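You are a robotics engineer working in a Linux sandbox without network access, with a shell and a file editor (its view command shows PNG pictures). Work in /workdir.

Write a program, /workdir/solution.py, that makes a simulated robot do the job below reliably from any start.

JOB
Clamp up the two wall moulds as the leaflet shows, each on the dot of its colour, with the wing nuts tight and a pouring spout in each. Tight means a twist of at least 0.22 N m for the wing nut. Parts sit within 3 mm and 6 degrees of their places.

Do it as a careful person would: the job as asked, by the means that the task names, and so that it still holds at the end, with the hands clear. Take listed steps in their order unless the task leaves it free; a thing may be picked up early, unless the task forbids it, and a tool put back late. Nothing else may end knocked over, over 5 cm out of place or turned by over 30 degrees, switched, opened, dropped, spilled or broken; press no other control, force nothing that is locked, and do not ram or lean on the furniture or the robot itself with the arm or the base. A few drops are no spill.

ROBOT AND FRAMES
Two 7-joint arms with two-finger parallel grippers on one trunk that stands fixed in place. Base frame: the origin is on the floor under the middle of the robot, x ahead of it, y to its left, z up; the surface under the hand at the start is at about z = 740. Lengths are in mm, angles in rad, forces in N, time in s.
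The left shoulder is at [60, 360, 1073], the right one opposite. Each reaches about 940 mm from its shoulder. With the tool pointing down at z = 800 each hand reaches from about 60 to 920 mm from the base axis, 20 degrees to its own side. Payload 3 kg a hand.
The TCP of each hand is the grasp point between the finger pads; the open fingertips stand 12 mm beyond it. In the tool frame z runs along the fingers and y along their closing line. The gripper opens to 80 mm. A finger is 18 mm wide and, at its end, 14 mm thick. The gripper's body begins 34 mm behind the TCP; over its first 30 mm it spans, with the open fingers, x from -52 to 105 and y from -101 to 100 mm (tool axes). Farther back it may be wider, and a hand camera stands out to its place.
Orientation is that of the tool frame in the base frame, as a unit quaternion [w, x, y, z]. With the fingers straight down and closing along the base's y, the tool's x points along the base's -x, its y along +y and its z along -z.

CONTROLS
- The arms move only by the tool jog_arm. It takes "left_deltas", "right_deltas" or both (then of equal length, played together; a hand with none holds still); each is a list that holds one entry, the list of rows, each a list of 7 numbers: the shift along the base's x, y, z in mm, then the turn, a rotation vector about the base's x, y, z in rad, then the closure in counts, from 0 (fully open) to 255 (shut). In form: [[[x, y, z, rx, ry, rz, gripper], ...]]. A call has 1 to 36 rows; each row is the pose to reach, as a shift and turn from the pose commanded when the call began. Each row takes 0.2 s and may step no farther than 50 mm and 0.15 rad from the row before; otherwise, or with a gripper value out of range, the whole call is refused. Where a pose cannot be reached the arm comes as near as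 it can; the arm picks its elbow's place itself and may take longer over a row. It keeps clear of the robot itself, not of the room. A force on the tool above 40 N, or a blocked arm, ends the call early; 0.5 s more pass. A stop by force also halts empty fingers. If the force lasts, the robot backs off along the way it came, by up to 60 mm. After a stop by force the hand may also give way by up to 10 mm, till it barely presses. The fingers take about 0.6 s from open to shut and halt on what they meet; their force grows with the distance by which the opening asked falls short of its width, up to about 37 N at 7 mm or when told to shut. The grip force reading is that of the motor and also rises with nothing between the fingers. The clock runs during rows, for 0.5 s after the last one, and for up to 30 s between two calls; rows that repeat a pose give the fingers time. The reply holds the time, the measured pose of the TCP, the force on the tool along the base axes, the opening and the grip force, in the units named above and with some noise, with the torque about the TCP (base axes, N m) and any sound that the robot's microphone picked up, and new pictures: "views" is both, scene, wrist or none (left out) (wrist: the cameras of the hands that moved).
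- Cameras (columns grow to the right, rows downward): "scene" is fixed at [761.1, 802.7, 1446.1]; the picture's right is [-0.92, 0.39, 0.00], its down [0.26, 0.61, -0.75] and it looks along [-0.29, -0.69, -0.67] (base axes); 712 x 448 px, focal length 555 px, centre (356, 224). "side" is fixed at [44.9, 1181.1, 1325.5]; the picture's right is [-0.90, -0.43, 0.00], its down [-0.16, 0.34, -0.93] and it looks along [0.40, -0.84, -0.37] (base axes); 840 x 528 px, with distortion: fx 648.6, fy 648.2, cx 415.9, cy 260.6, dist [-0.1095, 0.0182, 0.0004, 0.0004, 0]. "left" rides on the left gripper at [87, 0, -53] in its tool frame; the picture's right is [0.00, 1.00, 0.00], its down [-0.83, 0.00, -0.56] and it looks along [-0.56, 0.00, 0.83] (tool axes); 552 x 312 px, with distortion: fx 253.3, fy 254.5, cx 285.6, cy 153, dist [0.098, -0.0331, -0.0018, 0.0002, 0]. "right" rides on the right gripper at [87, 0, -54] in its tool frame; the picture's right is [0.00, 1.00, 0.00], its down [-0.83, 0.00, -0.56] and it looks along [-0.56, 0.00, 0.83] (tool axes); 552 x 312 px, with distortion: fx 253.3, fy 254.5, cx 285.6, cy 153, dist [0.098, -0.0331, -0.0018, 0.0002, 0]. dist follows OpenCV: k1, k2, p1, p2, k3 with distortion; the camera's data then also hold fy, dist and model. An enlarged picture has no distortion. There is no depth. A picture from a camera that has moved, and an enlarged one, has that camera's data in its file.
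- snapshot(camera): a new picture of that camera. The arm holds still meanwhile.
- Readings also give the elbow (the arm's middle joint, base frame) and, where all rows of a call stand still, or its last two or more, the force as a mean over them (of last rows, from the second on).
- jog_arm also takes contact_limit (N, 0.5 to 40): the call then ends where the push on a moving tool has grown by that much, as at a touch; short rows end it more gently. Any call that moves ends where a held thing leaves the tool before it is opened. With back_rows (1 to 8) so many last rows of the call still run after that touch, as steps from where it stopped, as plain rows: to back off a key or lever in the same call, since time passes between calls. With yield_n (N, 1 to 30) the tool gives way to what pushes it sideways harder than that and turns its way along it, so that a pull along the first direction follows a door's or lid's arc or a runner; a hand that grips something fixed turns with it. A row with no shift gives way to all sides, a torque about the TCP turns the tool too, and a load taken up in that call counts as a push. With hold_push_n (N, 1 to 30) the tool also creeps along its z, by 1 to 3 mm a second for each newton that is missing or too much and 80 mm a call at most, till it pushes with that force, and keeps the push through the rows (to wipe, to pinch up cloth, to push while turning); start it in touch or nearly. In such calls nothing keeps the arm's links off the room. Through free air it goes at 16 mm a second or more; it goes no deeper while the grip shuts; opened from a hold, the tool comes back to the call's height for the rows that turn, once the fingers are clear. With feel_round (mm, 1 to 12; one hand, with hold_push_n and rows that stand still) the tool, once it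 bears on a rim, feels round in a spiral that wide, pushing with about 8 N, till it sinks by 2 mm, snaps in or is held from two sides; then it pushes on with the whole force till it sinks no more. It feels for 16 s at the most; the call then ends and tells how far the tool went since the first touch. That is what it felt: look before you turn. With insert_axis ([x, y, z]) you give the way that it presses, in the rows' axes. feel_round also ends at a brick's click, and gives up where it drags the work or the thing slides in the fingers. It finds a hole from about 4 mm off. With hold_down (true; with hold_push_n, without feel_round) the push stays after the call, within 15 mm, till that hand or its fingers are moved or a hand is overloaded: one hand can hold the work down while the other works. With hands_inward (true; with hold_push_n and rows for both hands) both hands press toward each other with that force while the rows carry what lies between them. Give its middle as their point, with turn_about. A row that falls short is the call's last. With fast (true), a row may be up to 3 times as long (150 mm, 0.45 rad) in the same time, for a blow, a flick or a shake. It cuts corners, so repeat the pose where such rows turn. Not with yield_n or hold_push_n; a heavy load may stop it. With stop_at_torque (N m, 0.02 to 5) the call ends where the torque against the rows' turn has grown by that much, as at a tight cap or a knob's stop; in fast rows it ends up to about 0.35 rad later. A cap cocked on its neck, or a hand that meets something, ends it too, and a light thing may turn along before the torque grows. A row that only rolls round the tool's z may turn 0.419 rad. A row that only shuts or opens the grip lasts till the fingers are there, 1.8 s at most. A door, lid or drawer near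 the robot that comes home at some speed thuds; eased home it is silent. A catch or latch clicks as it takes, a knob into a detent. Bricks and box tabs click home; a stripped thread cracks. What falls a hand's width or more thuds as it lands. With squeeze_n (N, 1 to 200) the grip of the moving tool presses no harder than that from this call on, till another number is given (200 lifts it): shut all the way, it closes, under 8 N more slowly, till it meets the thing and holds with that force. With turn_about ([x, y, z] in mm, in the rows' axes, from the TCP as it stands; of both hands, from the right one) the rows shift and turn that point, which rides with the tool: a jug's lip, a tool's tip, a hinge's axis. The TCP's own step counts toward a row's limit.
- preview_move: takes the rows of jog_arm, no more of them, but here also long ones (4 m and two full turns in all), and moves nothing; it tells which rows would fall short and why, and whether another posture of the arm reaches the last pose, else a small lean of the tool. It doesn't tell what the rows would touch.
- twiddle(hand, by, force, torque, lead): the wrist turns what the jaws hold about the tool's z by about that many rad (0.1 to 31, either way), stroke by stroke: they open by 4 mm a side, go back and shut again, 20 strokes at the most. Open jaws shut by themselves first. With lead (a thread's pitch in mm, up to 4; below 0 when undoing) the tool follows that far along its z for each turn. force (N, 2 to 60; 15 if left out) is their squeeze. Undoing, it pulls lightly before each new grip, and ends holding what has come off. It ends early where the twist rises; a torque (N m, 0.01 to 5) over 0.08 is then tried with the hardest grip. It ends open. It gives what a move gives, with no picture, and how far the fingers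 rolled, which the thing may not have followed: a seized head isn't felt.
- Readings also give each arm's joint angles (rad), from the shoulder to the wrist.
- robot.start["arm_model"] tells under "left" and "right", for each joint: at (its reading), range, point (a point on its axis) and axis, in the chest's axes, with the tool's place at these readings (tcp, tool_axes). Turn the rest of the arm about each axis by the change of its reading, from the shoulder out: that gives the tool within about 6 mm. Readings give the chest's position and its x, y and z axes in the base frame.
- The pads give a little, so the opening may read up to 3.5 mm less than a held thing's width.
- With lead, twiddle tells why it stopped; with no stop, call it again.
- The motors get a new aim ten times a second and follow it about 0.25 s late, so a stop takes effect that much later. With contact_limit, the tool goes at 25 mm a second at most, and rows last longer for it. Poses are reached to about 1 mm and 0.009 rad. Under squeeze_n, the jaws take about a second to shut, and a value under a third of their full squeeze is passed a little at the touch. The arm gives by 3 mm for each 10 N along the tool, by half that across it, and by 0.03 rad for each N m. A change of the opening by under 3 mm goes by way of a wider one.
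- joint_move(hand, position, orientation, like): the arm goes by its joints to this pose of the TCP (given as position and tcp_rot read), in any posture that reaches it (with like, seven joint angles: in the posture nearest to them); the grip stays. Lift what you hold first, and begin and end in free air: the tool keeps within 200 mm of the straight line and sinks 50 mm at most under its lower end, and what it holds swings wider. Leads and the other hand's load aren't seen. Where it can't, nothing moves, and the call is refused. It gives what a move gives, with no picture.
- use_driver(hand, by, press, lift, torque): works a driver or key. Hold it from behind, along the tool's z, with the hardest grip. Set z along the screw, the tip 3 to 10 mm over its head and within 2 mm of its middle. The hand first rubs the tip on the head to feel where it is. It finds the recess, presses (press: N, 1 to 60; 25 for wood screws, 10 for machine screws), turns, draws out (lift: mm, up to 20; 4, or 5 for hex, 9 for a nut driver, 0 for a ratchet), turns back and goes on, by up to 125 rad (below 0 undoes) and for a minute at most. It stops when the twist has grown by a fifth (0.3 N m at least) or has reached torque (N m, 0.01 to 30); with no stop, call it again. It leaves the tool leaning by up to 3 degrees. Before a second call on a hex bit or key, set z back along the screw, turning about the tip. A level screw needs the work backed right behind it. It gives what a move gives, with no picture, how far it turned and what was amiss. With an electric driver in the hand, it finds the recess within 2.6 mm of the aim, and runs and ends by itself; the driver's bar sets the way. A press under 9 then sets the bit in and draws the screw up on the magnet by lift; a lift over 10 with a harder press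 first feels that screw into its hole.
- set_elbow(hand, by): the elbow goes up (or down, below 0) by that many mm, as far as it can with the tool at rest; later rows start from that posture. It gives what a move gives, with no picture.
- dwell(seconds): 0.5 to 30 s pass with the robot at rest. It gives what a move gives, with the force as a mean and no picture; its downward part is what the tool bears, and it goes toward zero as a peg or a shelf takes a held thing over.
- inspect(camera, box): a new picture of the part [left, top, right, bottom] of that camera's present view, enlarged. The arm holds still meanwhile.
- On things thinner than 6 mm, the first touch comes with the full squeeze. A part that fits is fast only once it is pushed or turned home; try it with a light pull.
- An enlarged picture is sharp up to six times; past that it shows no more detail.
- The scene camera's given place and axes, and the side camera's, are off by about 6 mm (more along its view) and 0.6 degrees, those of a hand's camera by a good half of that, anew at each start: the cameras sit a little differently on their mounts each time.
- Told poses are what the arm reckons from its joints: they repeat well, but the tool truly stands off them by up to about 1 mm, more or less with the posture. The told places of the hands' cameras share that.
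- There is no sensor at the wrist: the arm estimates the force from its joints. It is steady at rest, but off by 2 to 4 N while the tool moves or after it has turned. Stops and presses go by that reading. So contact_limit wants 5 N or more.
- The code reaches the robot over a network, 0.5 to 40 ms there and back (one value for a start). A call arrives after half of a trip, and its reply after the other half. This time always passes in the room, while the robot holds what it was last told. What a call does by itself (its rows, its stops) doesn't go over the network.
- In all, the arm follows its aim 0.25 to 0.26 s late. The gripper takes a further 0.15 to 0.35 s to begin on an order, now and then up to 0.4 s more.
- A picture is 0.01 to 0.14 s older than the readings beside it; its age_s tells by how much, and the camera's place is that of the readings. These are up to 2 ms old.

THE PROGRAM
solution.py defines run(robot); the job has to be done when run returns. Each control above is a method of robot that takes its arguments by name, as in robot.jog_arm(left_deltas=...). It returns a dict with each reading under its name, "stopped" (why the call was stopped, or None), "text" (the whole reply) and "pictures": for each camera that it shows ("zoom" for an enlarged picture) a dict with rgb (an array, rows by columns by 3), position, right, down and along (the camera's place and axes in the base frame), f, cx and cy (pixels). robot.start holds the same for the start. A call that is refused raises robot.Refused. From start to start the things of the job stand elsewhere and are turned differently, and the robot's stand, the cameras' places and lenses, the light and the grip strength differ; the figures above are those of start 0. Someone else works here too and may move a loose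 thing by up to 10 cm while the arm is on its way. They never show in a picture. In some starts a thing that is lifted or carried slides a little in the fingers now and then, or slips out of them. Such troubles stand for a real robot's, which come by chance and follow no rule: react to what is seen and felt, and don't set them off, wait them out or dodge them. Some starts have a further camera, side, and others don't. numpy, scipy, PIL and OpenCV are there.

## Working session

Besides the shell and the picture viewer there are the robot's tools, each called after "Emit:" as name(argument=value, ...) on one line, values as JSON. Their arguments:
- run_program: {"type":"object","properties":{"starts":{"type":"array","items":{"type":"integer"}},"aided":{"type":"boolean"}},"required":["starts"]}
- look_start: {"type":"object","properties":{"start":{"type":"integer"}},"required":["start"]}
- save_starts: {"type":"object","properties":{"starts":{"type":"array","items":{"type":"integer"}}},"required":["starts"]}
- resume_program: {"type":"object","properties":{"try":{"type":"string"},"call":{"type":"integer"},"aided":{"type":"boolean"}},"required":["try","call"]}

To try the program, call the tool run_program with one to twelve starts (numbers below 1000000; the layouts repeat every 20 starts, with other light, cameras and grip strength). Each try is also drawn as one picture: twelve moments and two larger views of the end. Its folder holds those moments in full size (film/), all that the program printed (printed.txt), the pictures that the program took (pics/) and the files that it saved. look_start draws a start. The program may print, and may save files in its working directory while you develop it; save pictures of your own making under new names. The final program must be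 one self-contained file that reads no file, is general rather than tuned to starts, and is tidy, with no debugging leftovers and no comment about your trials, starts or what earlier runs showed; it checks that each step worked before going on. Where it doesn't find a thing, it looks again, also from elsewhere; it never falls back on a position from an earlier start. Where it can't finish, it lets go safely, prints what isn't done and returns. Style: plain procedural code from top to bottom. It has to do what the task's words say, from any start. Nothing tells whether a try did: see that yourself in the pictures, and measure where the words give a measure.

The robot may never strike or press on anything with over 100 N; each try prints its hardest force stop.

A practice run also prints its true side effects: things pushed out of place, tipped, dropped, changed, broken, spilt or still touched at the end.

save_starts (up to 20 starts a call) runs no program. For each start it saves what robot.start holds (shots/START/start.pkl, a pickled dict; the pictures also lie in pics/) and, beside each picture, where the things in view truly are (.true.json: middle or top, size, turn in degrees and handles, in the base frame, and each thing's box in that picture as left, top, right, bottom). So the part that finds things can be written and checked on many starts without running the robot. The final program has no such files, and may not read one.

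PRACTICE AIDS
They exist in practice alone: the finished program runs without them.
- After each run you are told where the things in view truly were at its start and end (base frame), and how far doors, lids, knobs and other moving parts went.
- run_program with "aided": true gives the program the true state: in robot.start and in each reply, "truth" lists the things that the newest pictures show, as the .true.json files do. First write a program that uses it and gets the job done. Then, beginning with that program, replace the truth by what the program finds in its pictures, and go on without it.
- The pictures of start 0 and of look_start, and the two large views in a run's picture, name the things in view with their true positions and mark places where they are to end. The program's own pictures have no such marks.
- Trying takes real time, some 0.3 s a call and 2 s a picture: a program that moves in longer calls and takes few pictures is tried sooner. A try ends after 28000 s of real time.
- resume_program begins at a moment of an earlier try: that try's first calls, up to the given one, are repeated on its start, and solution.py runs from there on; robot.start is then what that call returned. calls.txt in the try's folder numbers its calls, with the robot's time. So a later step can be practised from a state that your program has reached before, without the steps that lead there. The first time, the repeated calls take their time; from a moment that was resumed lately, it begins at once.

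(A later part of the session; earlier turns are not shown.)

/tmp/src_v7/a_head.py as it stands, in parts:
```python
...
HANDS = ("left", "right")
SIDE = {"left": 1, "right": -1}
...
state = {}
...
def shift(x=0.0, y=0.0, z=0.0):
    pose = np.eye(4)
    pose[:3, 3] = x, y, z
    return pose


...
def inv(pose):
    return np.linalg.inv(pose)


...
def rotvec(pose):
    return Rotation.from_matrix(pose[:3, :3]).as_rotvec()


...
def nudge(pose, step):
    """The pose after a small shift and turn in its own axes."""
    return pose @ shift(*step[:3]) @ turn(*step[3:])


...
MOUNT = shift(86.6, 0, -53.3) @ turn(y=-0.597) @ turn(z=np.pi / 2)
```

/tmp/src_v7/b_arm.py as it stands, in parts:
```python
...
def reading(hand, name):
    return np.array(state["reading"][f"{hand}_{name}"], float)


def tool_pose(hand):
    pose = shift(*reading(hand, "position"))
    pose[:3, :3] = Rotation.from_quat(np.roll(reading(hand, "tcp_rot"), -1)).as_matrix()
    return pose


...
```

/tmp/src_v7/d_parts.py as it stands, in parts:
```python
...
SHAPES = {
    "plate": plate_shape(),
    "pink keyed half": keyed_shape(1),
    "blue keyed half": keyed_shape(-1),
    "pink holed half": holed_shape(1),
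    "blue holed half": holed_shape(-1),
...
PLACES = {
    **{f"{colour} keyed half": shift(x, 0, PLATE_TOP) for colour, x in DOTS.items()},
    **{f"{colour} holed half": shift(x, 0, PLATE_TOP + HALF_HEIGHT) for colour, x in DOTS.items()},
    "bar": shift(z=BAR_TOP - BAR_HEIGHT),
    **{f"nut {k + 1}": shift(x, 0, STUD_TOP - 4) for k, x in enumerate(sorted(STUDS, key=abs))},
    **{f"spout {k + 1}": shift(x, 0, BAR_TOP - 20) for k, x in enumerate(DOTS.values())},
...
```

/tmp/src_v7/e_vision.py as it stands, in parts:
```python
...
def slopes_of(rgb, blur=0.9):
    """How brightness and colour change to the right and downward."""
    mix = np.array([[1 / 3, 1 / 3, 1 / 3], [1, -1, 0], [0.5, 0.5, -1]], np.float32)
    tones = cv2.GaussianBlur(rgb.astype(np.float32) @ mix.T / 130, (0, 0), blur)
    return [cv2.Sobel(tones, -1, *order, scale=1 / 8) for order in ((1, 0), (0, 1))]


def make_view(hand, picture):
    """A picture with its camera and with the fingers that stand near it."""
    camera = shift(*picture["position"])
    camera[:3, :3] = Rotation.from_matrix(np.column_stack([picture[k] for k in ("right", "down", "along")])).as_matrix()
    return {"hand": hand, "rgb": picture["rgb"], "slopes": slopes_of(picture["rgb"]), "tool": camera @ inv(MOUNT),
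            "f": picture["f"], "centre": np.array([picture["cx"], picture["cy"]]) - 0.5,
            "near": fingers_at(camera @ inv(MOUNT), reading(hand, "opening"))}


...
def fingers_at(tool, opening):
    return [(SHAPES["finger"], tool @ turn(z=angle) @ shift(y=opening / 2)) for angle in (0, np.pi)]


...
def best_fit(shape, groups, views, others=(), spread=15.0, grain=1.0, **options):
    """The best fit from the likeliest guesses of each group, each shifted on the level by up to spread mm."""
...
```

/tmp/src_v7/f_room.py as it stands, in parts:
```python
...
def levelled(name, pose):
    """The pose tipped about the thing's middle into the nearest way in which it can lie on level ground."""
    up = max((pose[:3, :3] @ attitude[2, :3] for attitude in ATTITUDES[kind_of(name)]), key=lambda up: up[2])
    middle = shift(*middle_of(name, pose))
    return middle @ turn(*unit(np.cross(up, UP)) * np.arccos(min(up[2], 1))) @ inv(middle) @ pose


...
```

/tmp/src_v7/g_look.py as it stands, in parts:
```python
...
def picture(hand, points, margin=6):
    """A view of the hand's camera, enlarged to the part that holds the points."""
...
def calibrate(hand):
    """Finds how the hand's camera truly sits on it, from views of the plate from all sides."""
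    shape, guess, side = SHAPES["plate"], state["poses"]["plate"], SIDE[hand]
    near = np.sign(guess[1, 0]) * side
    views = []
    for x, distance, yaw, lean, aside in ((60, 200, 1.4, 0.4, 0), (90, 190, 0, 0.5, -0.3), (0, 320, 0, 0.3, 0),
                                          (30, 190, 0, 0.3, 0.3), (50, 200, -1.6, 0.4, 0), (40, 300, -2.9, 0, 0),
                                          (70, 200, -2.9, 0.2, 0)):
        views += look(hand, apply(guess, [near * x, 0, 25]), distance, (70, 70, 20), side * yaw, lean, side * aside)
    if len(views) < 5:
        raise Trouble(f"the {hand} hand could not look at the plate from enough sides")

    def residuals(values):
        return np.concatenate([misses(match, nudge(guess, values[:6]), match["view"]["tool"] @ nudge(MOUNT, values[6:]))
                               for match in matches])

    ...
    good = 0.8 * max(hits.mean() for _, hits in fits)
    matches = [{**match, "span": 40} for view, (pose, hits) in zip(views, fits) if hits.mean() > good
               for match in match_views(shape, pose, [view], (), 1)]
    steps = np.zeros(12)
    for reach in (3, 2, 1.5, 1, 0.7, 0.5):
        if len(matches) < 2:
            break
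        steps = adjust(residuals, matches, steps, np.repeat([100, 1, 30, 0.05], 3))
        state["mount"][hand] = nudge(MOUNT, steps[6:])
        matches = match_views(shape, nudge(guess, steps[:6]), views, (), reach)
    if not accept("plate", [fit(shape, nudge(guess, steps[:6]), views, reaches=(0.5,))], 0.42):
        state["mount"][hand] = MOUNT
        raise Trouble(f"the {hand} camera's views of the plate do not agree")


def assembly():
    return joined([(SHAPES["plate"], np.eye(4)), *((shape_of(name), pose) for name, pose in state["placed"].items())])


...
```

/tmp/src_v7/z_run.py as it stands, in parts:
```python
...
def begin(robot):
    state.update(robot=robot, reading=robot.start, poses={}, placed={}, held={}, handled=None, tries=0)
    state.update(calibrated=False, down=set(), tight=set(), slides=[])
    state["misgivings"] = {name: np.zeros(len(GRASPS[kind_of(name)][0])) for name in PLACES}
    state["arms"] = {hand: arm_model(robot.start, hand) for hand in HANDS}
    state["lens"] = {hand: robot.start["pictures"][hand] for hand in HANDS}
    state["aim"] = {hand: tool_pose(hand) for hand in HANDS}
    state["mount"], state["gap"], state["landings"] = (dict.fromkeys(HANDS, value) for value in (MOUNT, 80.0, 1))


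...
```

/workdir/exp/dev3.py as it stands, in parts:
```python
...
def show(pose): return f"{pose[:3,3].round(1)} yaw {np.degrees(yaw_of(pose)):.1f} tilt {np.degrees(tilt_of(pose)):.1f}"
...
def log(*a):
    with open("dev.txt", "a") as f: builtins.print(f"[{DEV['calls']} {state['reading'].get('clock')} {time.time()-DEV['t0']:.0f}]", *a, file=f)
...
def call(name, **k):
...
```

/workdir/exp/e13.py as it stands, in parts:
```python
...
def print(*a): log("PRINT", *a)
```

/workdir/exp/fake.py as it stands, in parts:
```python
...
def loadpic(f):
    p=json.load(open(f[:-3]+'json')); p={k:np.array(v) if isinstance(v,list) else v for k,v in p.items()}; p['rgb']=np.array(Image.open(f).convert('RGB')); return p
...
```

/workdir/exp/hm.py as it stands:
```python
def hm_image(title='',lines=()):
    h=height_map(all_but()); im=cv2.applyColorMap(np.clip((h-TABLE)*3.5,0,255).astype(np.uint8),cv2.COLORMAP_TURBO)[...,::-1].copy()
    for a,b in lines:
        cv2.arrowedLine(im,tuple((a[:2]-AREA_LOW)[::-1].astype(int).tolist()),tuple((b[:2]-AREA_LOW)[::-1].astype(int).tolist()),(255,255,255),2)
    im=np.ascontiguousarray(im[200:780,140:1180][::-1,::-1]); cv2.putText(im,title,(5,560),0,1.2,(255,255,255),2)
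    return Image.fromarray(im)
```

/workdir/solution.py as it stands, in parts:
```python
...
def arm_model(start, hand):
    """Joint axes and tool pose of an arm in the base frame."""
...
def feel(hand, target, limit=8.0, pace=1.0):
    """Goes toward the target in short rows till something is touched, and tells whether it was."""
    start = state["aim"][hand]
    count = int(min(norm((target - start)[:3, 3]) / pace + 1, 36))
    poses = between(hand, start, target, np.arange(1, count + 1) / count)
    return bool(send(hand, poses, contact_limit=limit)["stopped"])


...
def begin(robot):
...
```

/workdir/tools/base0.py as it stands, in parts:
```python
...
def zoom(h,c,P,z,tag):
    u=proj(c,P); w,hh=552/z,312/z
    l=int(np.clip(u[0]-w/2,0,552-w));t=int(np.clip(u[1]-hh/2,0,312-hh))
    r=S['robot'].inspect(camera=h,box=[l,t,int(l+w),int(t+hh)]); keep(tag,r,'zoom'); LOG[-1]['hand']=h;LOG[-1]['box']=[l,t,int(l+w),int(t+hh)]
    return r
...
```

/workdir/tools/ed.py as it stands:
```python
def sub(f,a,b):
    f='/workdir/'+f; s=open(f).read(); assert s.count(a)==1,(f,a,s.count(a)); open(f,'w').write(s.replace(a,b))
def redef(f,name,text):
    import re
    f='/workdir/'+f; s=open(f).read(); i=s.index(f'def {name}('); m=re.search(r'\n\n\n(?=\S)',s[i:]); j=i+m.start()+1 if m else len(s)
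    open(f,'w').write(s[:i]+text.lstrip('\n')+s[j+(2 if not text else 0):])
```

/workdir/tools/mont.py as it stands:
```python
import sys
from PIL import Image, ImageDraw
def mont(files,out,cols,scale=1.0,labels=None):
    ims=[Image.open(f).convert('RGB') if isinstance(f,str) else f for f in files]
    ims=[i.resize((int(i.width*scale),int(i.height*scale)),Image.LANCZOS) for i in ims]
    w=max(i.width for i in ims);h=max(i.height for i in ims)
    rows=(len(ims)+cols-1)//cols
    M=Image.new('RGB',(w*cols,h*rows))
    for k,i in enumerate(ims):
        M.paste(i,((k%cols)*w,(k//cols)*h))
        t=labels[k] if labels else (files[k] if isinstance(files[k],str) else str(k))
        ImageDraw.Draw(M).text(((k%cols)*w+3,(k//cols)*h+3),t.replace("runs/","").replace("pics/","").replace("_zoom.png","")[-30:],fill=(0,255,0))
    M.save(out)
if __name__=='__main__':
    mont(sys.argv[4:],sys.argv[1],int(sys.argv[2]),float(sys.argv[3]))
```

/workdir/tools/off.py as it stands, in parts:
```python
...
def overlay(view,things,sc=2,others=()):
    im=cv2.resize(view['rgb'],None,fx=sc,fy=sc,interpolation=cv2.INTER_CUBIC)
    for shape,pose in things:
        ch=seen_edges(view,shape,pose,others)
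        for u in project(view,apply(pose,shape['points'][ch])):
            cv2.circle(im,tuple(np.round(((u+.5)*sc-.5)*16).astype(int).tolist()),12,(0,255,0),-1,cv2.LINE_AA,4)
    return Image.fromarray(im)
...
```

```bash
cd /workdir; cat > /tmp/ed1.py <<'EOF'
exec(open('tools/ed.py').read())
redef('src/e_vision.py','make_view','''def told_camera(picture):
    camera = shift(*picture["position"])
    camera[:3, :3] = Rotation.from_matrix(np.column_stack([picture[k] for k in ("right", "down", "along")])).as_matrix()
    return camera


def make_view(hand, picture):
    """A picture with the pose of the tool that took it and with the fingers that stand near it."""
    tool = told_camera(picture) @ inv(state["told mount"][hand])
    return {"hand": hand, "rgb": picture["rgb"], "slopes": slopes_of(picture["rgb"]), "tool": tool,
            "f": picture["f"], "centre": np.array([picture["cx"], picture["cy"]]) - 0.5,
            "near": fingers_at(tool, reading(hand, "opening"))}
''')
sub('src/g_look.py','''    shape, guess, side = SHAPES["plate"], state["poses"]["plate"], SIDE[hand]
''','''    shape, guess, side, told = SHAPES["plate"], state["poses"]["plate"], SIDE[hand], state["told mount"][hand]
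''')
sub('src/g_look.py','@ nudge(MOUNT, values[6:]))','@ nudge(told, values[6:]))')
sub('src/g_look.py','= nudge(MOUNT, steps[6:])','= nudge(told, steps[6:])')
sub('src/g_look.py','state["mount"][hand] = MOUNT','state["mount"][hand] = told')
sub('src/z_run.py','''    state["mount"], state["gap"], state["landings"] = (dict.fromkeys(HANDS, value) for value in (MOUNT, 80.0, 1))
''','''    state["told mount"] = {hand: inv(tool_pose(hand)) @ told_camera(state["lens"][hand]) for hand in HANDS}
    state.update(mount=dict(state["told mount"]), gap=dict.fromkeys(HANDS, 80.0), landings=dict.fromkeys(HANDS, 1))
''')
EOF
cat tools/ed.py; python3 /tmp/ed1.py; grep -n "MOUNT" src/*.py; cat tools/off.py | head -40; cat exp/init.py; cat exp/dev3.py; cat tools/seq.py
```

```text
def sub(f,a,b):
    f='/workdir/'+f; s=open(f).read(); assert s.count(a)==1,(f,a,s.count(a)); open(f,'w').write(s.replace(a,b))
def redef(f,name,text):
    import re
    f='/workdir/'+f; s=open(f).read(); i=s.index(f'def {name}('); m=re.search(r'\n\n\n(?=\S)',s[i:]); j=i+m.start()+1 if m else len(s)
    open(f,'w').write(s[:i]+text.lstrip('\n')+s[j+(2 if not text else 0):])
src/a_head.py:95:MOUNT = shift(86.6, 0, -53.3) @ turn(y=-0.597) @ turn(z=np.pi / 2)
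src/g_look.py:22:    eye = turn(z=yaw) @ turn(x=side) @ turn(y=0.5 - lean) @ DOWN @ shift(*-MOUNT[:3, 3])
src/g_look.py:113:    rays = unit((tools @ MOUNT - plate @ place)[:, :3, 3])
import sys,pickle,numpy as np,cv2,glob,json
sys.path.insert(0,'/workdir/tools')
from mont import mont
from PIL import Image
np.set_printoptions(precision=3,suppress=True,linewidth=170)
for f in sorted(glob.glob('/workdir/src/*.py')): exec(compile(open(f).read(),f,'exec'))
state['mount']={h:MOUNT.copy() for h in HANDS}
def logview(l):
    state['reading']=l['r']; v=make_view(l['hand'],l['pic']); v['tag']=l['tag']; return v
def overlay(view,things,sc=2,others=()):
    im=cv2.resize(view['rgb'],None,fx=sc,fy=sc,interpolation=cv2.INTER_CUBIC)
    for shape,pose in things:
        ch=seen_edges(view,shape,pose,others)
        for u in project(view,apply(pose,shape['points'][ch])):
            cv2.circle(im,tuple(np.round(((u+.5)*sc-.5)*16).astype(int).tolist()),12,(0,255,0),-1,cv2.LINE_AA,4)
    return Image.fromarray(im)
def rectify(view,pose,x0,x1,y0,y1,res,grid=10):
    X,Y=np.meshgrid(np.arange(x0,x1,1/res),np.arange(y1,y0,-1/res))
    im=sample(view['rgb'],project(view,apply(pose,np.dstack([X,Y,0*X])))).copy()
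    ov=im.copy()
    for x in range(int(np.ceil(x0/grid))*grid,int(x1),grid):
        cv2.line(ov,(round((x-x0)*res),0),(round((x-x0)*res),9999),(0,255,0),1); cv2.putText(im,str(x),(round((x-x0)*res),22),0,.4,(255,255,0))
    for y in range(int(np.ceil(y0/grid))*grid,int(y1),grid):
        cv2.line(ov,(0,round((y1-y)*res)),(9999,round((y1-y)*res)),(0,255,0),1); cv2.putText(im,str(y),(0,round((y1-y)*res)),0,.4,(255,255,0))
    return Image.fromarray(cv2.addWeighted(im,.75,ov,.25,0))
def show(pose): return f"{pose[:3,3].round(2)} yaw {np.degrees(yaw_of(pose)):.2f} tilt {np.degrees(tilt_of(pose)):.2f}"
def revive(l):
    state['reading']={l['hand']+'_opening':l['opening']}; c=l['tool']@MOUNT
    v=make_view(l['hand'],{'rgb':l['rgb'],'position':c[:3,3],'right':c[:3,0],'down':c[:3,1],'along':c[:3,2],'f':l['f'],'cx':l['centre'][0]+.5,'cy':l['centre'][1]+.5})
    v['tag']=l.get('tag'); v['c']=l.get('c'); return v
def survey_log(s):
    d=pickle.load(open(f'/workdir/runs/{"011" if s<10 else "012"}_start{s}/log.pkl','rb'))
    return [revive(l) for l in d['log']],d['truth']
def tilt_of(pose): return np.arccos(np.clip(pose[2, 2], -1, 1))
# replays the first survey of tries and keeps the state (cases/RUN.init)
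exec(open('/workdir/exp/fake.py').read())
for run in sys.argv[1:]:
    R=Fake(run); state.clear(); begin(R); print(run[5:],attempt(recover,0),missing(PLACES),R.last[-13:],flush=True)
    pickle.dump({k:v for k,v in state.items() if k!='robot'},open(f'cases/{run[5:]}.init','wb'))

import pickle, time, builtins, sys
np.set_printoptions(precision=2, suppress=True, linewidth=200)
DEV = {"calls": 0, "t0": time.time(), "views": [], "truth": {}, "n": 0}
def tilt_of(pose): return np.arccos(np.clip(pose[2, 2], -1, 1))
def show(pose): return f"{pose[:3,3].round(1)} yaw {np.degrees(yaw_of(pose)):.1f} tilt {np.degrees(tilt_of(pose)):.1f}"
def small(E): return f"{E[:3,3]} {np.degrees(rotvec(E)).round(1)}"
def log(*a):
    with open("dev.txt", "a") as f: builtins.print(f"[{DEV['calls']} {state['reading'].get('clock')} {time.time()-DEV['t0']:.0f}]", *a, file=f)
def print(*a): log("PRINT", *a); builtins.print(*a)
_call = call
def call(name, **k):
    r = _call(name, **k); DEV["calls"] += 1
    if r.get("truth"): DEV["last_truth"] = r["truth"]
    for h in HANDS:
        if f"{h}_deltas" in k or k.get("hand") == h:
            with open("joints.txt", "a") as f: builtins.print(DEV["calls"], name, h, *r[h + "_position"], *r[h + "_tcp_rot"], *r[h + "_joint angles"], *r[h + "_elbow"], file=f)
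    x = [l for l in r["text"].split("\n") if not l.startswith(("left_", "right_", "chest", "left joints allow", "right joints allow", "clock", "stops so far"))]
    if x and name != "inspect": log("   reply:", " | ".join(x)[:110])
    return r
def truth_near(name, pose):
    key = "keyed" if "keyed" in name else "holed" if "holed" in name else kind_of(name); c = middle_of(name, pose)
    C = [t for t in DEV.get("last_truth", []) + state["robot"].start.get("truth", []) * (not state["placed"]) if key in t["name"] and "tilt" in t]
    if not C: return ""
    t = min(C, key=lambda t: norm(c - t["centre"]))
    return f"ERR {(c - t['centre']).round(1)} {wrap(np.degrees(yaw_of(pose)) - t['yaw'], 360 if key in ('keyed', 'plate') else 180):.1f} {np.degrees(tilt_of(pose)) - t['tilt']:.1f}"
def caller():
    f = sys._getframe(2)
    while f.f_code.co_name in ("look", "look_twice", "<listcomp>", "<genexpr>"): f = f.f_back
    return f.f_code.co_name
_picture = picture
def picture(hand, points, margin=6):
    v = _picture(hand, points, margin); DEV["view"] = v

    return v
def draw(tag, shape, pose):
    v = DEV["view"]; im = v["rgb"].copy()
    for u in project(v, apply(pose, shape["points"][seen_edges(v, shape, pose)])): cv2.circle(im, tuple(np.round(u * 16).astype(int).tolist()), 8, (0, 255, 0), -1, cv2.LINE_AA, 4)
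    cv2.imwrite(f"o{DEV['calls']:04d}_{tag.replace(' ', '_')}.jpg", im[..., ::-1])
_accept = accept
def accept(name, fits, least):
    ok = _accept(name, fits, least)
    if fits:
        b = max(fits, key=lambda f: merit(f, least)); log("accept" if ok else "REJECT", sys._getframe(1).f_code.co_name, name, show(b[0]), f"q {b[1].mean():.2f}/{len(b[1])}", truth_near(name, b[0]))
        draw(name, assembly() if name == "plate" else shape_of(name), b[0])
    return ok
def dump(): pickle.dump({"log": DEV["views"], "truth": state["robot"].start.get("truth"), "state": {k: v for k, v in state.items() if k not in ("robot", "reading")}}, open("log.pkl", "wb"))
# seq.py RUN from to: pictures with call number, time, tool position, jogs before
import sys,glob,json,numpy as np
from scipy.spatial.transform import Rotation as R
run='runs/'+sys.argv[1]; a,b=map(int,sys.argv[2:4]); least=int(sys.argv[4]) if len(sys.argv)>4 else 0
M=np.eye(4); M[:3,3]=86.6,0,-53.3; M[:3,:3]=(R.from_rotvec([0,-.597,0])*R.from_rotvec([0,0,np.pi/2])).as_matrix()
F=sorted(glob.glob(run+'/pics/*zoom.json'),key=lambda f:int(f.split('/')[-1].split('_')[0])); C=[l.split() for l in open(run+'/calls.txt')]
I=[i for i,c in enumerate(C) if c[3]=='inspect']
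for k,(f,i) in enumerate(zip(F,I)):
    n=int(f.split('/')[-1].split('_')[0])
    if a<=n<=b and i-I[k-1]-1>=least:
        p=json.load(open(f)); T=np.eye(4); T[:3,3]=p['position']; T[:3,:3]=np.column_stack([p[k] for k in('right','down','along')]); T=T@np.linalg.inv(M)
        print(n,'c'+C[i][0],C[i][1],'j%d'%(i-I[k-1]-1),*T[:3,3].round().astype(int),'yaw%.0f'%np.degrees(np.arctan2(-T[1,0],-T[0,0])),'t%.0f'%np.degrees(np.arccos(min(1,-T[2,2]))),end=' | ')
```

```bash
cd /workdir; export OMP_NUM_THREADS=1; cat runs/028_start208/printed.txt | uniq -c | head -20; python3 tools/seq.py 028_start208 380 490 | head -70; sed -n 340,350p runs/028_start208/calls.txt | cut -c1-260
```

```text
      1 Setback: the pink holed half has slipped from the fingers
      1 Setback: the nut 1 does not go into its place
      2 Setback: the plate is not to be seen
      2 Setback: the plate is no longer where it was
      1 Setback: the nut 3 is not where it was left
      1 Setback: the plate is no longer where it was
      1 Setback: the spout 2 is no longer where it was
      1 Setback: the spout 2 is not where it was left
      3 Setback: the nut 3 cannot be got at
      1 Setback: the nut 3 is no longer where it was
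      1 Setback: the nut 3 cannot be got at
      1 Setback: the nut 3 is not where it was left
      8 Setback: the nut 3 cannot be got at
      1 Setback: the nut 3 is no longer where it was
      4 Setback: the nut 3 cannot be got at
      1 Not done: nut 3, nut 1, spout 1, spout 2
383 c338 670.2 j4 439 -73 850 yaw-91 t0 | 385 c340 676.4 j1 695 -5 902 yaw-1 t1 | 387 c342 678.2 j1 696 132 902 yaw-0 t1 | 389 c344 681.0 j1 697 -4 871 yaw-0 t1 | 391 c346 683.8 j1 698 -3 840 yaw-0 t1 | 408 c362 725.6 j15 697 -4 902 yaw-1 t1 | 410 c364 727.5 j1 697 131 901 yaw-1 t1 | 412 c366 730.1 j1 697 -4 869 yaw0 t1 | 414 c368 733.0 j1 696 -4 839 yaw1 t1 | 432 c384 786.4 j15 696 -4 901 yaw0 t1 | 434 c386 788.2 j1 696 132 901 yaw0 t0 | 436 c388 791.1 j1 696 -4 869 yaw-0 t1 | 438 c390 793.7 j1 697 -4 839 yaw3 t3 | 457 c408 836.9 j17 697 -3 903 yaw3 t3 | 459 c410 838.7 j1 696 131 902 yaw3 t3 | 463 c414 848.6 j3 616 76 1042 yaw-2 t16 | 465 c416 850.7 j1 637 -97 1045 yaw2 t19 | 469 c420 860.7 j3 696 131 900 yaw3 t2 | 471 c422 862.7 j1 696 -5 900 yaw3 t3 | 474 c425 872.5 j2 616 76 1042 yaw-2 t16 | 478 c428 875.6 j2 636 -97 1044 yaw2 t19 | 489 c439 902.1 j10 571 -340 1071 yaw0 t29 | 340 676.4 s inspect
341 678.2 s jog_arm
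342 678.2 s inspect
343 681.0 s jog_arm
344 681.0 s inspect
345 683.8 s jog_arm
346 683.8 s inspect
347 685.9 s jog_arm
348 688.2 s jog_arm
349 689.8 s jog_arm
350 696.1 s jog_arm
```

```bash
cd /workdir; cat tools/p.sh; sed -n 346,410p runs/028_start208/calls.txt | awk '{printf "%s:%s:%s ",$1,$2,substr($4,1,3)}'; P=runs/028_start208/pics; python3 tools/mont.py /tmp/m.png 3 1 $P/383_zoom.png $P/389_zoom.png $P/391_zoom.png $P/408_zoom.png $P/412_zoom.png $P/414_zoom.png $P/436_zoom.png $P/438_zoom.png $P/457_zoom.png $P/459_zoom.png $P/463_zoom.png $P/471_zoom.png
```

```text
p () 
{ 
    r=$1;
    shift;
    for n in "$@";
    do
        echo runs/${r}/pics/${n}_zoom.png;
    done
}
346:683.8:ins 347:685.9:jog 348:688.2:jog 349:689.8:jog 350:696.1:jog 351:697.8:jog 352:702.4:jog 353:704.0:jog 354:707.5:jog 355:709.2:jog 356:715.0:jog 357:716.8:jog 358:720.9:jog 359:722.5:jog 360:723.6:jog 361:725.6:jog 362:725.6:ins 363:727.4:jog 364:727.5:ins 365:730.1:jog 366:730.1:ins 367:733.0:jog 368:733.0:ins 369:735.1:jog 370:737.2:jog 371:739.0:jog 372:746.6:jog 373:748.2:jog 374:752.1:jog 375:753.8:jog 376:770.9:jog 377:772.5:jog 378:776.1:jog 379:777.9:jog 380:781.4:jog 381:783.3:jog 382:784.4:jog 383:786.4:jog 384:786.4:ins 385:788.2:jog 386:788.2:ins 387:791.1:jog 388:791.1:ins 389:793.7:jog 390:793.7:ins 391:795.9:jog 392:798.0:jog 393:799.8:jog 394:806.3:jog 395:808.0:jog 396:811.7:jog 397:813.3:jog 398:816.6:jog 399:818.3:jog 400:824.0:jog 401:825.8:jog 402:829.5:jog 403:831.3:jog 404:832.4:jog 405:833.9:dwe 406:836.0:jog 407:836.9:jog 408:836.9:ins 409:838.7:jog 410:838.7:ins 
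```

View /tmp/m.png

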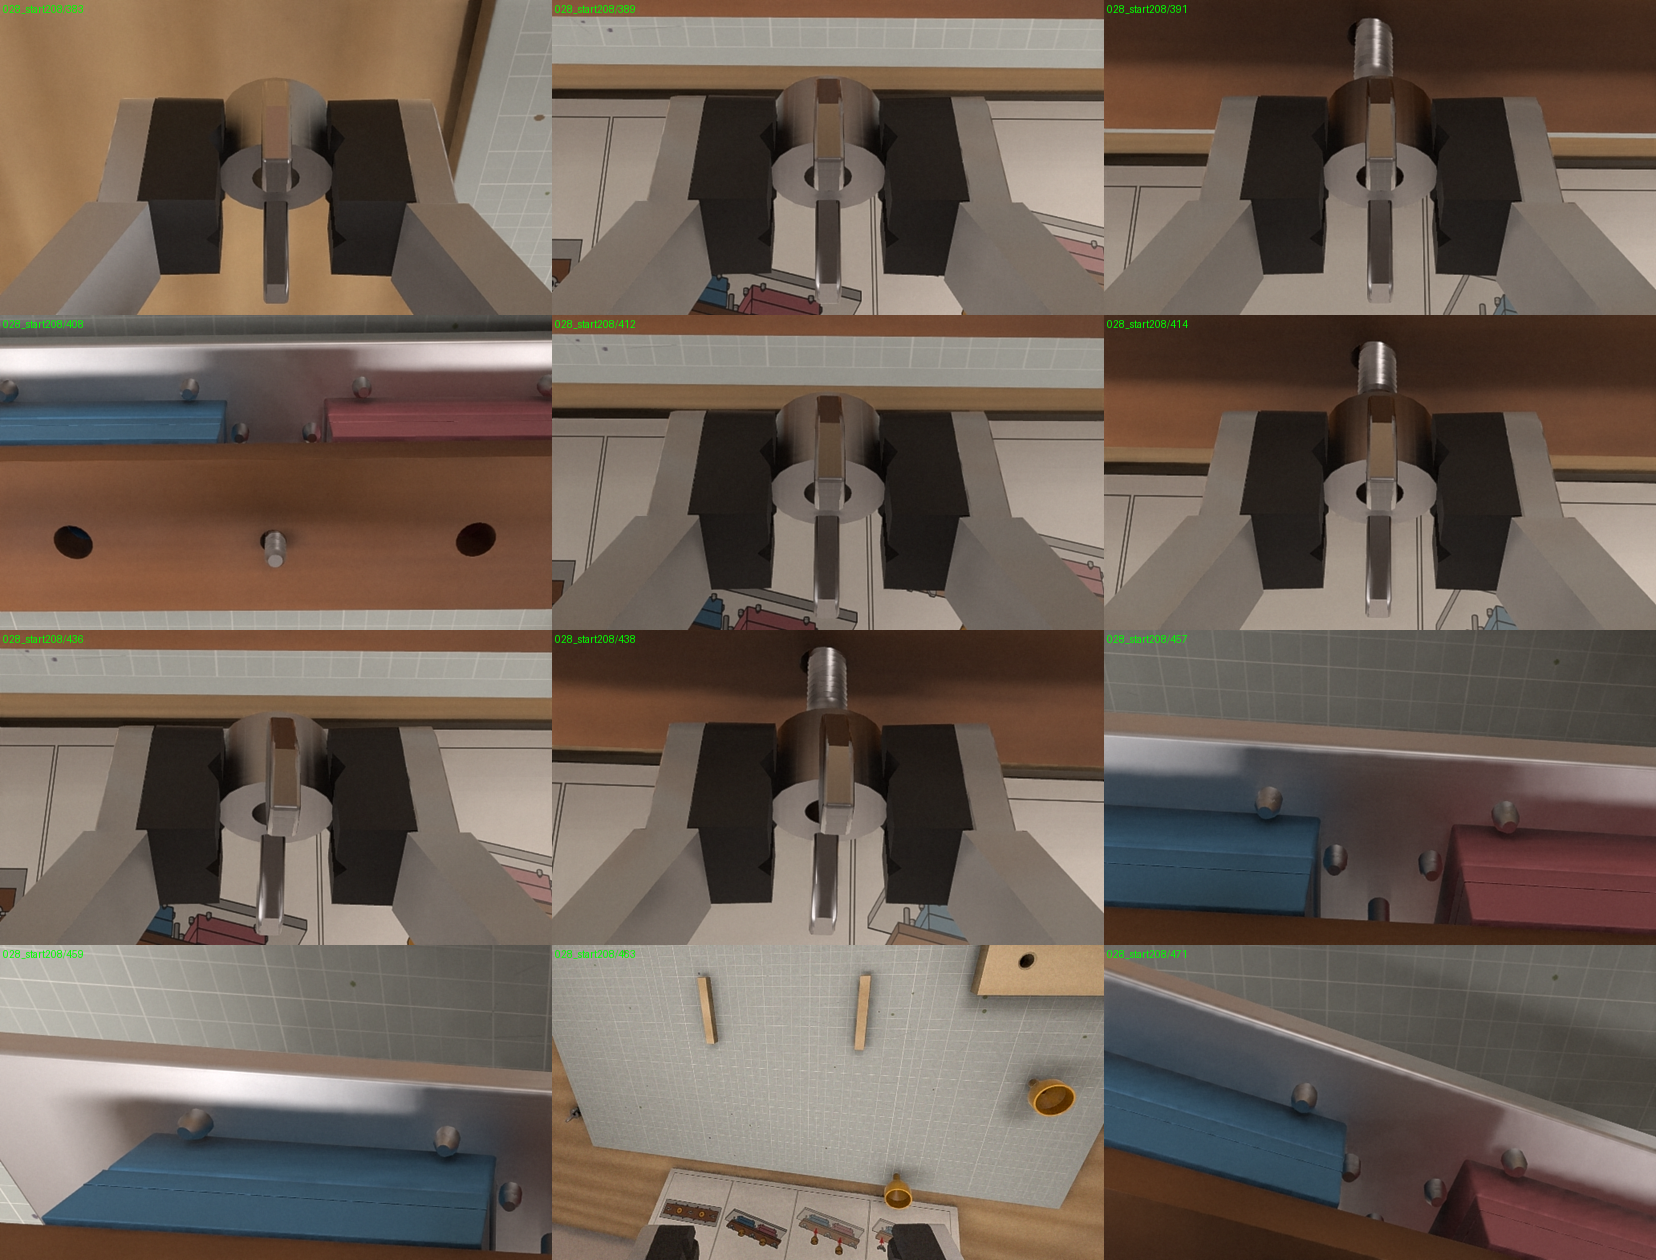

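```bash
cd /workdir; grep -n "STUD_TOP\|BAR_TOP" src/d_parts.py src/i_plan.py | head -20; cat tools/final.sh; cat exp/e13.py | head -40; grep -n "def travel" -A32 src/f_room.py
```

```text
src/d_parts.py:8:PLATE_TOP, STUD_TOP, HALF_HEIGHT, BAR_HEIGHT, BOARD_HEIGHT = 14.0, 72.0, 18.0, 12.0, 11.0
src/d_parts.py:9:BAR_TOP = PLATE_TOP + 2 * HALF_HEIGHT + BAR_HEIGHT
src/d_parts.py:14:    bodies += [turned([(2.95, PLATE_TOP), (2.95, 71), (2, STUD_TOP)], x, 0, 16) for x in STUDS]
src/d_parts.py:80:    "bar": shift(z=BAR_TOP - BAR_HEIGHT),
src/d_parts.py:81:    **{f"nut {k + 1}": shift(x, 0, STUD_TOP - 4) for k, x in enumerate(sorted(STUDS, key=abs))},
src/d_parts.py:82:    **{f"spout {k + 1}": shift(x, 0, BAR_TOP - 20) for k, x in enumerate(DOTS.values())},
src/i_plan.py:38:def stud_tool(hand, plate, name, angle, height=BAR_TOP):
cd /workdir; cat src/*.py > solution.py
python - <<'P'
import ast,re,builtins,collections
s=open('solution.py').read(); t=ast.parse(s)
loads=collections.Counter(n.id for n in ast.walk(t) if isinstance(n,ast.Name) and isinstance(n.ctx,ast.Load))
defs={n.id for n in ast.walk(t) if isinstance(n,ast.Name) and isinstance(n.ctx,ast.Store)}|{n.name for n in ast.walk(t) if isinstance(n,(ast.FunctionDef,ast.ClassDef))}|{n.arg for n in ast.walk(t) if isinstance(n,ast.arg)}
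print('unused',[d for d in defs if not loads[d] and d not in('_','run')])
print('undefined',[l for l in loads if l not in defs and not hasattr(builtins,l)])
for f in ast.walk(t):
    if isinstance(f,ast.FunctionDef):
        L={n.id for n in ast.walk(f) if isinstance(n,ast.Name) and isinstance(n.ctx,ast.Load)}
        S={n.id for n in ast.walk(f) if isinstance(n,ast.Name) and isinstance(n.ctx,ast.Store)}|{n.arg for n in ast.walk(f) if isinstance(n,ast.arg)}
        if S-L-{'_'}: print('local unused',f.name,S-L-{'_'})
print('long',[(i+1,len(l)) for i,l in enumerate(s.split('\n')) if len(l)>125]); print('gaps',[s[:m.start()].count('\n') for m in re.finditer(r'\n{4,}|[^\n]\n\n?(def |# ---)(?<!----\n\ndef )',s) if '# ---' not in s[:m.start()].split('\n')[-1]], len(s.split('\n')),'lines')
import solution
P

RNG = np.random.default_rng()
_feel = feel
def feel(hand, target, limit=8.0, pace=1.0):
    r = _feel(hand, target, limit, pace)
    if limit == 18:
        DEV["f"] = reading(hand, "wrist_force"), r; picture(hand, corners_of("nut", state["poses"][DEV["name"]]), 20); log("pressed pic")
    return r
def trial(name, k):
    P = state["poses"][name]; G = GRASPS["nut"]; roll = np.arcsin(P[2, 0])
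    if P[2, 2] > 0.9:
        maps = obstacles(name)
        spot = middle_of(name, rests(name, maps, False)[RNG.integers(4), 0]) - [0, 0, 10]
        poses = np.array([resting(name, turn(z=y) @ turn(x=a), [600, 250 * np.sign(P[1, 3]), 756] if 0 else spot + [0, 0, 5]) for y in circle(8) for a in (1.2, -1.2)])
        C = grasp_costs(P[None], G, maps)[0][:, 0] + grasp_costs(poses, G, maps)[0].min(1) + 50 * (G[1] != 36)
        if np.isinf(C).all(): return
        h, g = np.unravel_index(C.argmin(), C.shape); hand = HANDS[h]
        pick(hand, name, g); poses = shift(z=2) @ poses
        c = grasp_costs(poses, held_grasp(hand), obstacles())[0][h, :, 0] + RNG.random(len(poses)) * .5
        gap = hover(hand, poses[c.argmin()], 0 * UP); let_go(hand, gap); look_again(name)
        log("RESULT laid", f"{np.degrees(tilt_of(state['poses'][name])):.0f}")
        return
    tag = f"T tilt {np.degrees(tilt_of(P)):.0f} roll {roll:.2f}"; DEV["f"] = None; state["slides"] = []
    fetch(name); Q = state["poses"][name]
    log("RESULT", tag, DEV["f"], "->", f"{np.degrees(tilt_of(Q)):.0f}", (Q - P)[:2, 3])
def back(name):
    free_hands(False)
    for h in HANDS:
        if not parked(h): rise(h)
    if name not in state["poses"] or not attempt(look_again, name): survey()
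def run(robot):
    load_state(robot)
    name = DEV["name"] = min(named("nut"), key=lambda n: state["poses"][n][2, 2]); look_again(name)
    for k in range(60):
        if state["reading"]["clock"] > 600: break
        if not attempt(trial, name, k): attempt(back, name)
def print(*a): log("PRINT", *a)
134:def travel(hand, target):
135-    """Takes the hand to the target over the top of all that stands on the table, with the other hand parked."""
136-    other = HANDS[hand == "left"]
137-    if target is not PARK[hand] and not parked(other):
138-        travel(other, PARK[other])
139-    lift_elbow(hand)
140-    start = state["aim"][hand]
141-    way = np.array(between(hand, start, target, np.linspace(0, 1, 40)))
142-    level = (way[:, 2, 3] - cruise_room(hand, way)).max()
143-    corners = [shift(z=level - pose[2, 3]) @ pose for pose in (start, target) if pose[2, 3] < level - 1]
144-    for targets in ([*corners, target], [target]):
145-        if move(hand, *targets)["stopped"] or norm((tool_pose(hand) - target)[:3, 3]) > 25:
146-            break
147-        if norm((tool_pose(hand) - target)[:3, 3]) < 4:
148-            return
149-    raise Trouble(f"the {hand} hand did not get where it was sent ({state['reading']['stopped'] or 'it fell short'})")
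```

```bash
cd /workdir; cat > exp/e14.py <<'EOF'


def tr(tag):
    r = call("snapshot", camera=H)
    T = {t["name"] + str(i): t for i, t in enumerate(r.get("truth", []))}
    s = " ; ".join(f"{n} {t.get('centre')} y{t.get('yaw')} t{t.get('tilt')}" for n, t in T.items() if ("nut" in n and t["centre"][2] > 800) or "plate" in n)
    log(tag, "TRUTH", s)
_send = send
def send(hand, poses, gaps=None, free=False, **o):
    r = _send(hand, poses, gaps, free, **o)
    log("send", list(o), "to", poses[-1][:3, 3], "at", tool_pose(hand)[:3, 3], "F", reading(hand, "wrist_force"), "T", reading(hand, "ft_torque"), "op", reading(hand, "opening"), r["stopped"])
    return r
def run(robot):
    global H
    begin(robot)
    H = min(HANDS, key=lambda h: reading(h, "opening")); state["gap"][H] = 0
    log(H, tool_pose(H))
    tr("start")
    start = state["aim"][H]
    for k in range(2):
        feel(H, shift(z=-15 if k == 0 else -9) @ state["aim"][H]); tr("touch")
    for k in range(2):
        send(H, [state["aim"][H]] * 3, hold_push_n=8, feel_round=3.5, insert_axis=[0, 0, -1]); log(state["reading"]["text"][-400:]); tr("round")
        feel(H, shift(z=-9) @ state["aim"][H]); tr("touch")
    feel(H, start, 6, 1.5); tr("up")
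EOF
cat src/*.py exp/dev3.py exp/e14.py > solution.py
```

```text
(no output)
```

Emit:
resume_program(try="028_start208", call=347, aided=true)

```text
start 208: the program crashed; ended at 686 s after 0 calls; force stops 0; side effects: mould nut is still touched; picture: runs/030_start208/film.png
truly, at the start (base frame, mm): clamp plate middle [695.0, -5.0, 787.0], turned -90.0 degrees; keyed mould half middle [700.0, 334.0, 760.0], turned -6.0 degrees; holed mould half middle [478.0, 213.0, 755.0], turned 90.0 degrees; pouring spout middle [786.0, 140.0, 774.0], turned 144.0 degrees; keyed mould half middle [652.0, -276.0, 762.0], turned -169.0 degrees; holed mould half middle [520.0, -389.0, 749.0], turned -121.0 degrees; pouring spout middle [653.0, 251.0, 774.0], turned -1.0 degrees; clamp bar middle [590.0, -5.0, 769.0], turned -90.0 degrees; wing nut middle [773.0, -64.0, 761.0], turned -127.0 degrees; wing nut middle [478.0, 7.0, 747.0], turned 91.0 degrees; wing nut middle [747.0, -349.0, 750.0], turned -48.0 degrees; moulding work board middle [655.0, -5.0, 758.0], turned -90.0 degrees; moulding leaflet middle [926.0, 12.0, 873.0], turned -90.0 degrees
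truly, at the end (base frame, mm): clamp plate middle [695.0, -5.0, 787.0], turned -90.0 degrees; keyed mould half middle [695.0, 54.0, 776.0], turned -90.0 degrees; holed mould half middle [696.0, 54.0, 792.0], turned 90.0 degrees; pouring spout middle [786.0, 140.0, 774.0], turned 144.0 degrees; keyed mould half middle [696.0, -63.0, 776.0], turned -90.0 degrees; holed mould half middle [696.0, -63.0, 792.0], turned -90.0 degrees; pouring spout middle [653.0, 251.0, 774.0], turned -1.0 degrees; clamp bar middle [695.0, -5.0, 807.0], turned -90.0 degrees; wing nut middle [698.0, -4.0, 836.0], turned 0.0 degrees; wing nut middle [478.0, 7.0, 747.0], turned 91.0 degrees; wing nut middle [747.0, -349.0, 750.0], turned -48.0 degrees; moulding work board middle [655.0, -5.0, 758.0], turned -90.0 degrees; moulding leaflet middle [926.0, 12.0, 873.0], turned -90.0 degrees
Traceback (most recent call last):
  File "solution.py", line 2012, in run
    begin(robot)
    ~~~~~^^^^^^^
  File "solution.py", line 1781, in begin
    state["lens"] = {hand: robot.start["pictures"][hand] for hand in HANDS}
                           ~~~~~~~~~~~~~~~~~~~~~~~^^^^^^
KeyError: 'left'
```

```bash
cd /workdir; export OMP_NUM_THREADS=1; cat > exp/cal.py <<'EOF'
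exec(open('/workdir/exp/fake.py').read())
def files(run): return sorted(glob.glob(f'runs/{run}/pics/*zoom.png'),key=lambda f:int(f.split('/')[-1].split('_')[0]))
def view_of(f,h,op=80):
    state['reading']={h+'_opening':op}; return make_view(h,loadpic(f))
def load(run):
    state.clear(); state.update(pickle.load(open(f'cases/{run}.init','rb'))); state.setdefault('told mount',dict.fromkeys(HANDS,MOUNT))
def V(run,n,h,op=80): return view_of(f'runs/{run}/pics/{n:03d}_zoom.png',h,op)
EOF
cat > /tmp/a.py <<'EOF'
exec(open('/workdir/exp/cal.py').read())
run='028_start208'; load(run)
print(json.load(open(f'runs/{run}/pics/385_zoom.json')).keys())
for h in HANDS: E=inv(MOUNT)@state['mount'][h]; print(h,E[:3,3],np.degrees(rotvec(E)))
print(show(state['poses']['plate']))
T=json.load(open('shots/208/pics/000_scene.true.json')); print([t for t in (T if isinstance(T,list) else T['things']) if 'plate' in t['name']])
P0=state['poses']['plate']
for h in HANDS:
    state['poses']['plate']=P0
    state['placed']={n:PLACES[n] for n in PLACES if 'nut' not in n and 'spout' not in n}
    for ns in ((385,387),(408,410),(432,434)):
        views=[V(run,n,h,16) for n in ns]
        groups = [[guess] for guess in (levelled("plate", state["poses"]["plate"]), state["poses"]["plate"])]
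        p,hits=best_fit(assembly(),groups,views,(),4.5); print(h,ns,show(p),hits.mean(),len(hits))
        if h=='right' and ns[0]==385: ims=[overlay(v,[(assembly(),p)],1.5) for v in views]; [im.save(f'/tmp/o{i}.png') for i,im in enumerate(ims)]
EOF
python3 /tmp/a.py; cat runs/028_start208/pics/385_zoom.json | head -c 600; python3 tools/seq.py 028_start208 340 392
```

```text
dict_keys(['position', 'right', 'down', 'along', 'f', 'cx', 'cy', 'age_s'])
left [-1.156 -0.37   0.371] [-0.379 -0.224 -0.065]
right [-2.848  1.456 -0.744] [0.465 0.135 0.098]
[694.24  -5.09 750.33] yaw -89.83 tilt 0.24
[{'name': 'clamp plate', 'centre': [695.0, -5.0, 787.0], 'size': [290.0, 90.0, 72.0], 'yaw': -90.0, 'tilt': 0, 'foot_top_z': [751.0, 823.0], 'box': [230, 181, 372, 297]}]
left (385, 387) [695.61  -4.69 750.07] yaw -90.23 tilt 0.74 0.4408315565031983 1876
left (408, 410) [695.15  -4.51 750.02] yaw -90.12 tilt 0.76 0.425531914893617 1880
left (432, 434) [694.74  -4.95 750.29] yaw -89.88 tilt 0.53 0.35414480587618047 1906
right (385, 387) [693.49  -4.64 750.67] yaw -90.23 tilt 0.30 0.4034060670569452 1879
right (408, 410) [692.98  -4.55 750.51] yaw -90.11 tilt 0.50 0.3951141795007966 1883
right (432, 434) [693.6   -5.   749.95] yaw -89.95 tilt 0.75 0.3493723849372385 1912
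{"position": [608.5, -3.6, 955.9], "right": [0.009, 0.9999, -0.0084], "down": [0.8281, -0.0027, 0.5605], "along": [0.5605, -0.012, -0.8281], "f": 577.9, "cx": 265.4, "cy": 263.4, "age_s": 0.025}341 c299 595.4 j2 589 -45 856 yaw90 t1 | 344 c301 597.6 j1 590 -45 801 yaw90 t0 | 349 c306 605.5 j4 590 -46 856 yaw90 t0 | 351 c308 607.9 j1 560 -46 883 yaw90 t0 | 353 c310 609.3 j1 559 44 883 yaw90 t0 | 355 c312 612.2 j1 696 -46 869 yaw90 t1 | 357 c314 614.4 j1 697 -47 840 yaw90 t1 | 369 c325 641.8 j10 641 59 1044 yaw-2 t16 | 371 c327 643.9 j1 657 -79 1045 yaw2 t19 | 375 c331 660.4 j3 438 -76 847 yaw-91 t0 | 377 c333 662.6 j1 439 -73 780 yaw-91 t0 | 383 c338 670.2 j4 439 -73 850 yaw-91 t0 | 385 c340 676.4 j1 695 -5 902 yaw-1 t1 | 387 c342 678.2 j1 696 132 902 yaw-0 t1 | 389 c344 681.0 j1 697 -4 871 yaw-0 t1 | 391 c346 683.8 j1 698 -3 840 yaw-0 t1 | 
```

```bash
cd /workdir; python3 - <<'EOF'
s=open('exp/e14.py').read()
s=s.replace("    begin(robot)\n","""    robot.start["pictures"] = {h: robot.snapshot(camera=h)["pictures"][h] for h in HANDS}
    state.update(robot=robot, reading=robot.start, poses={}, placed={}, held={}); state["aim"] = {hand: tool_pose(hand) for hand in HANDS}
    state.update(gap=dict.fromkeys(HANDS, 80.0), landings=dict.fromkeys(HANDS, 1))
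    state["arms"] = {hand: arm_model(robot.start, hand) for hand in HANDS}
""")
open('exp/e14.py','w').write(s)
EOF
cat exp/load.py | head -30; cat src/*.py exp/dev3.py exp/e14.py > solution.py
```

```text
def load_state(robot):
    import glob
    begin(robot)
    def diff(f): S = pickle.load(open(f, "rb")); return sum(np.abs(S["lens"][h]["rgb"].astype(float) - state["lens"][h]["rgb"]).mean() for h in HANDS)
    f = min(glob.glob("/workdir/cases/*.init"), key=diff); S = pickle.load(open(f, "rb")); log("loaded", f, diff(f)); assert diff(f) < 15
    state.update({k: S[k] for k in ("poses", "mount", "cast", "calibrated")})
```

Emit:
resume_program(try="028_start208", call=347, aided=true)

```text
start 208: the program ran to its end; ended at 705 s after 17 calls; force stops 0; side effects: mould nut is still touched; picture: runs/031_start208/film.png
truly, at the start (base frame, mm): clamp plate middle [695.0, -5.0, 787.0], turned -90.0 degrees; keyed mould half middle [700.0, 334.0, 760.0], turned -6.0 degrees; holed mould half middle [478.0, 213.0, 755.0], turned 90.0 degrees; pouring spout middle [786.0, 140.0, 774.0], turned 144.0 degrees; keyed mould half middle [652.0, -276.0, 762.0], turned -169.0 degrees; holed mould half middle [520.0, -389.0, 749.0], turned -121.0 degrees; pouring spout middle [653.0, 251.0, 774.0], turned -1.0 degrees; clamp bar middle [590.0, -5.0, 769.0], turned -90.0 degrees; wing nut middle [773.0, -64.0, 761.0], turned -127.0 degrees; wing nut middle [478.0, 7.0, 747.0], turned 91.0 degrees; wing nut middle [747.0, -349.0, 750.0], turned -48.0 degrees; moulding work board middle [655.0, -5.0, 758.0], turned -90.0 degrees; moulding leaflet middle [926.0, 12.0, 873.0], turned -90.0 degrees
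truly, at the end (base frame, mm): clamp plate middle [695.0, -5.0, 787.0], turned -90.0 degrees; keyed mould half middle [695.0, 54.0, 776.0], turned -90.0 degrees; holed mould half middle [695.0, 54.0, 792.0], turned 90.0 degrees; pouring spout middle [786.0, 140.0, 774.0], turned 144.0 degrees; keyed mould half middle [695.0, -63.0, 776.0], turned -90.0 degrees; holed mould half middle [696.0, -63.0, 792.0], turned -90.0 degrees; pouring spout middle [653.0, 251.0, 774.0], turned -1.0 degrees; clamp bar middle [695.0, -5.0, 807.0], turned -90.0 degrees; wing nut middle [695.0, -4.0, 829.0], turned 0.0 degrees; wing nut middle [478.0, 7.0, 747.0], turned 91.0 degrees; wing nut middle [747.0, -349.0, 750.0], turned -48.0 degrees; moulding work board middle [655.0, -5.0, 758.0], turned -90.0 degrees; moulding leaflet middle [926.0, 12.0, 873.0], turned -90.0 degrees
```

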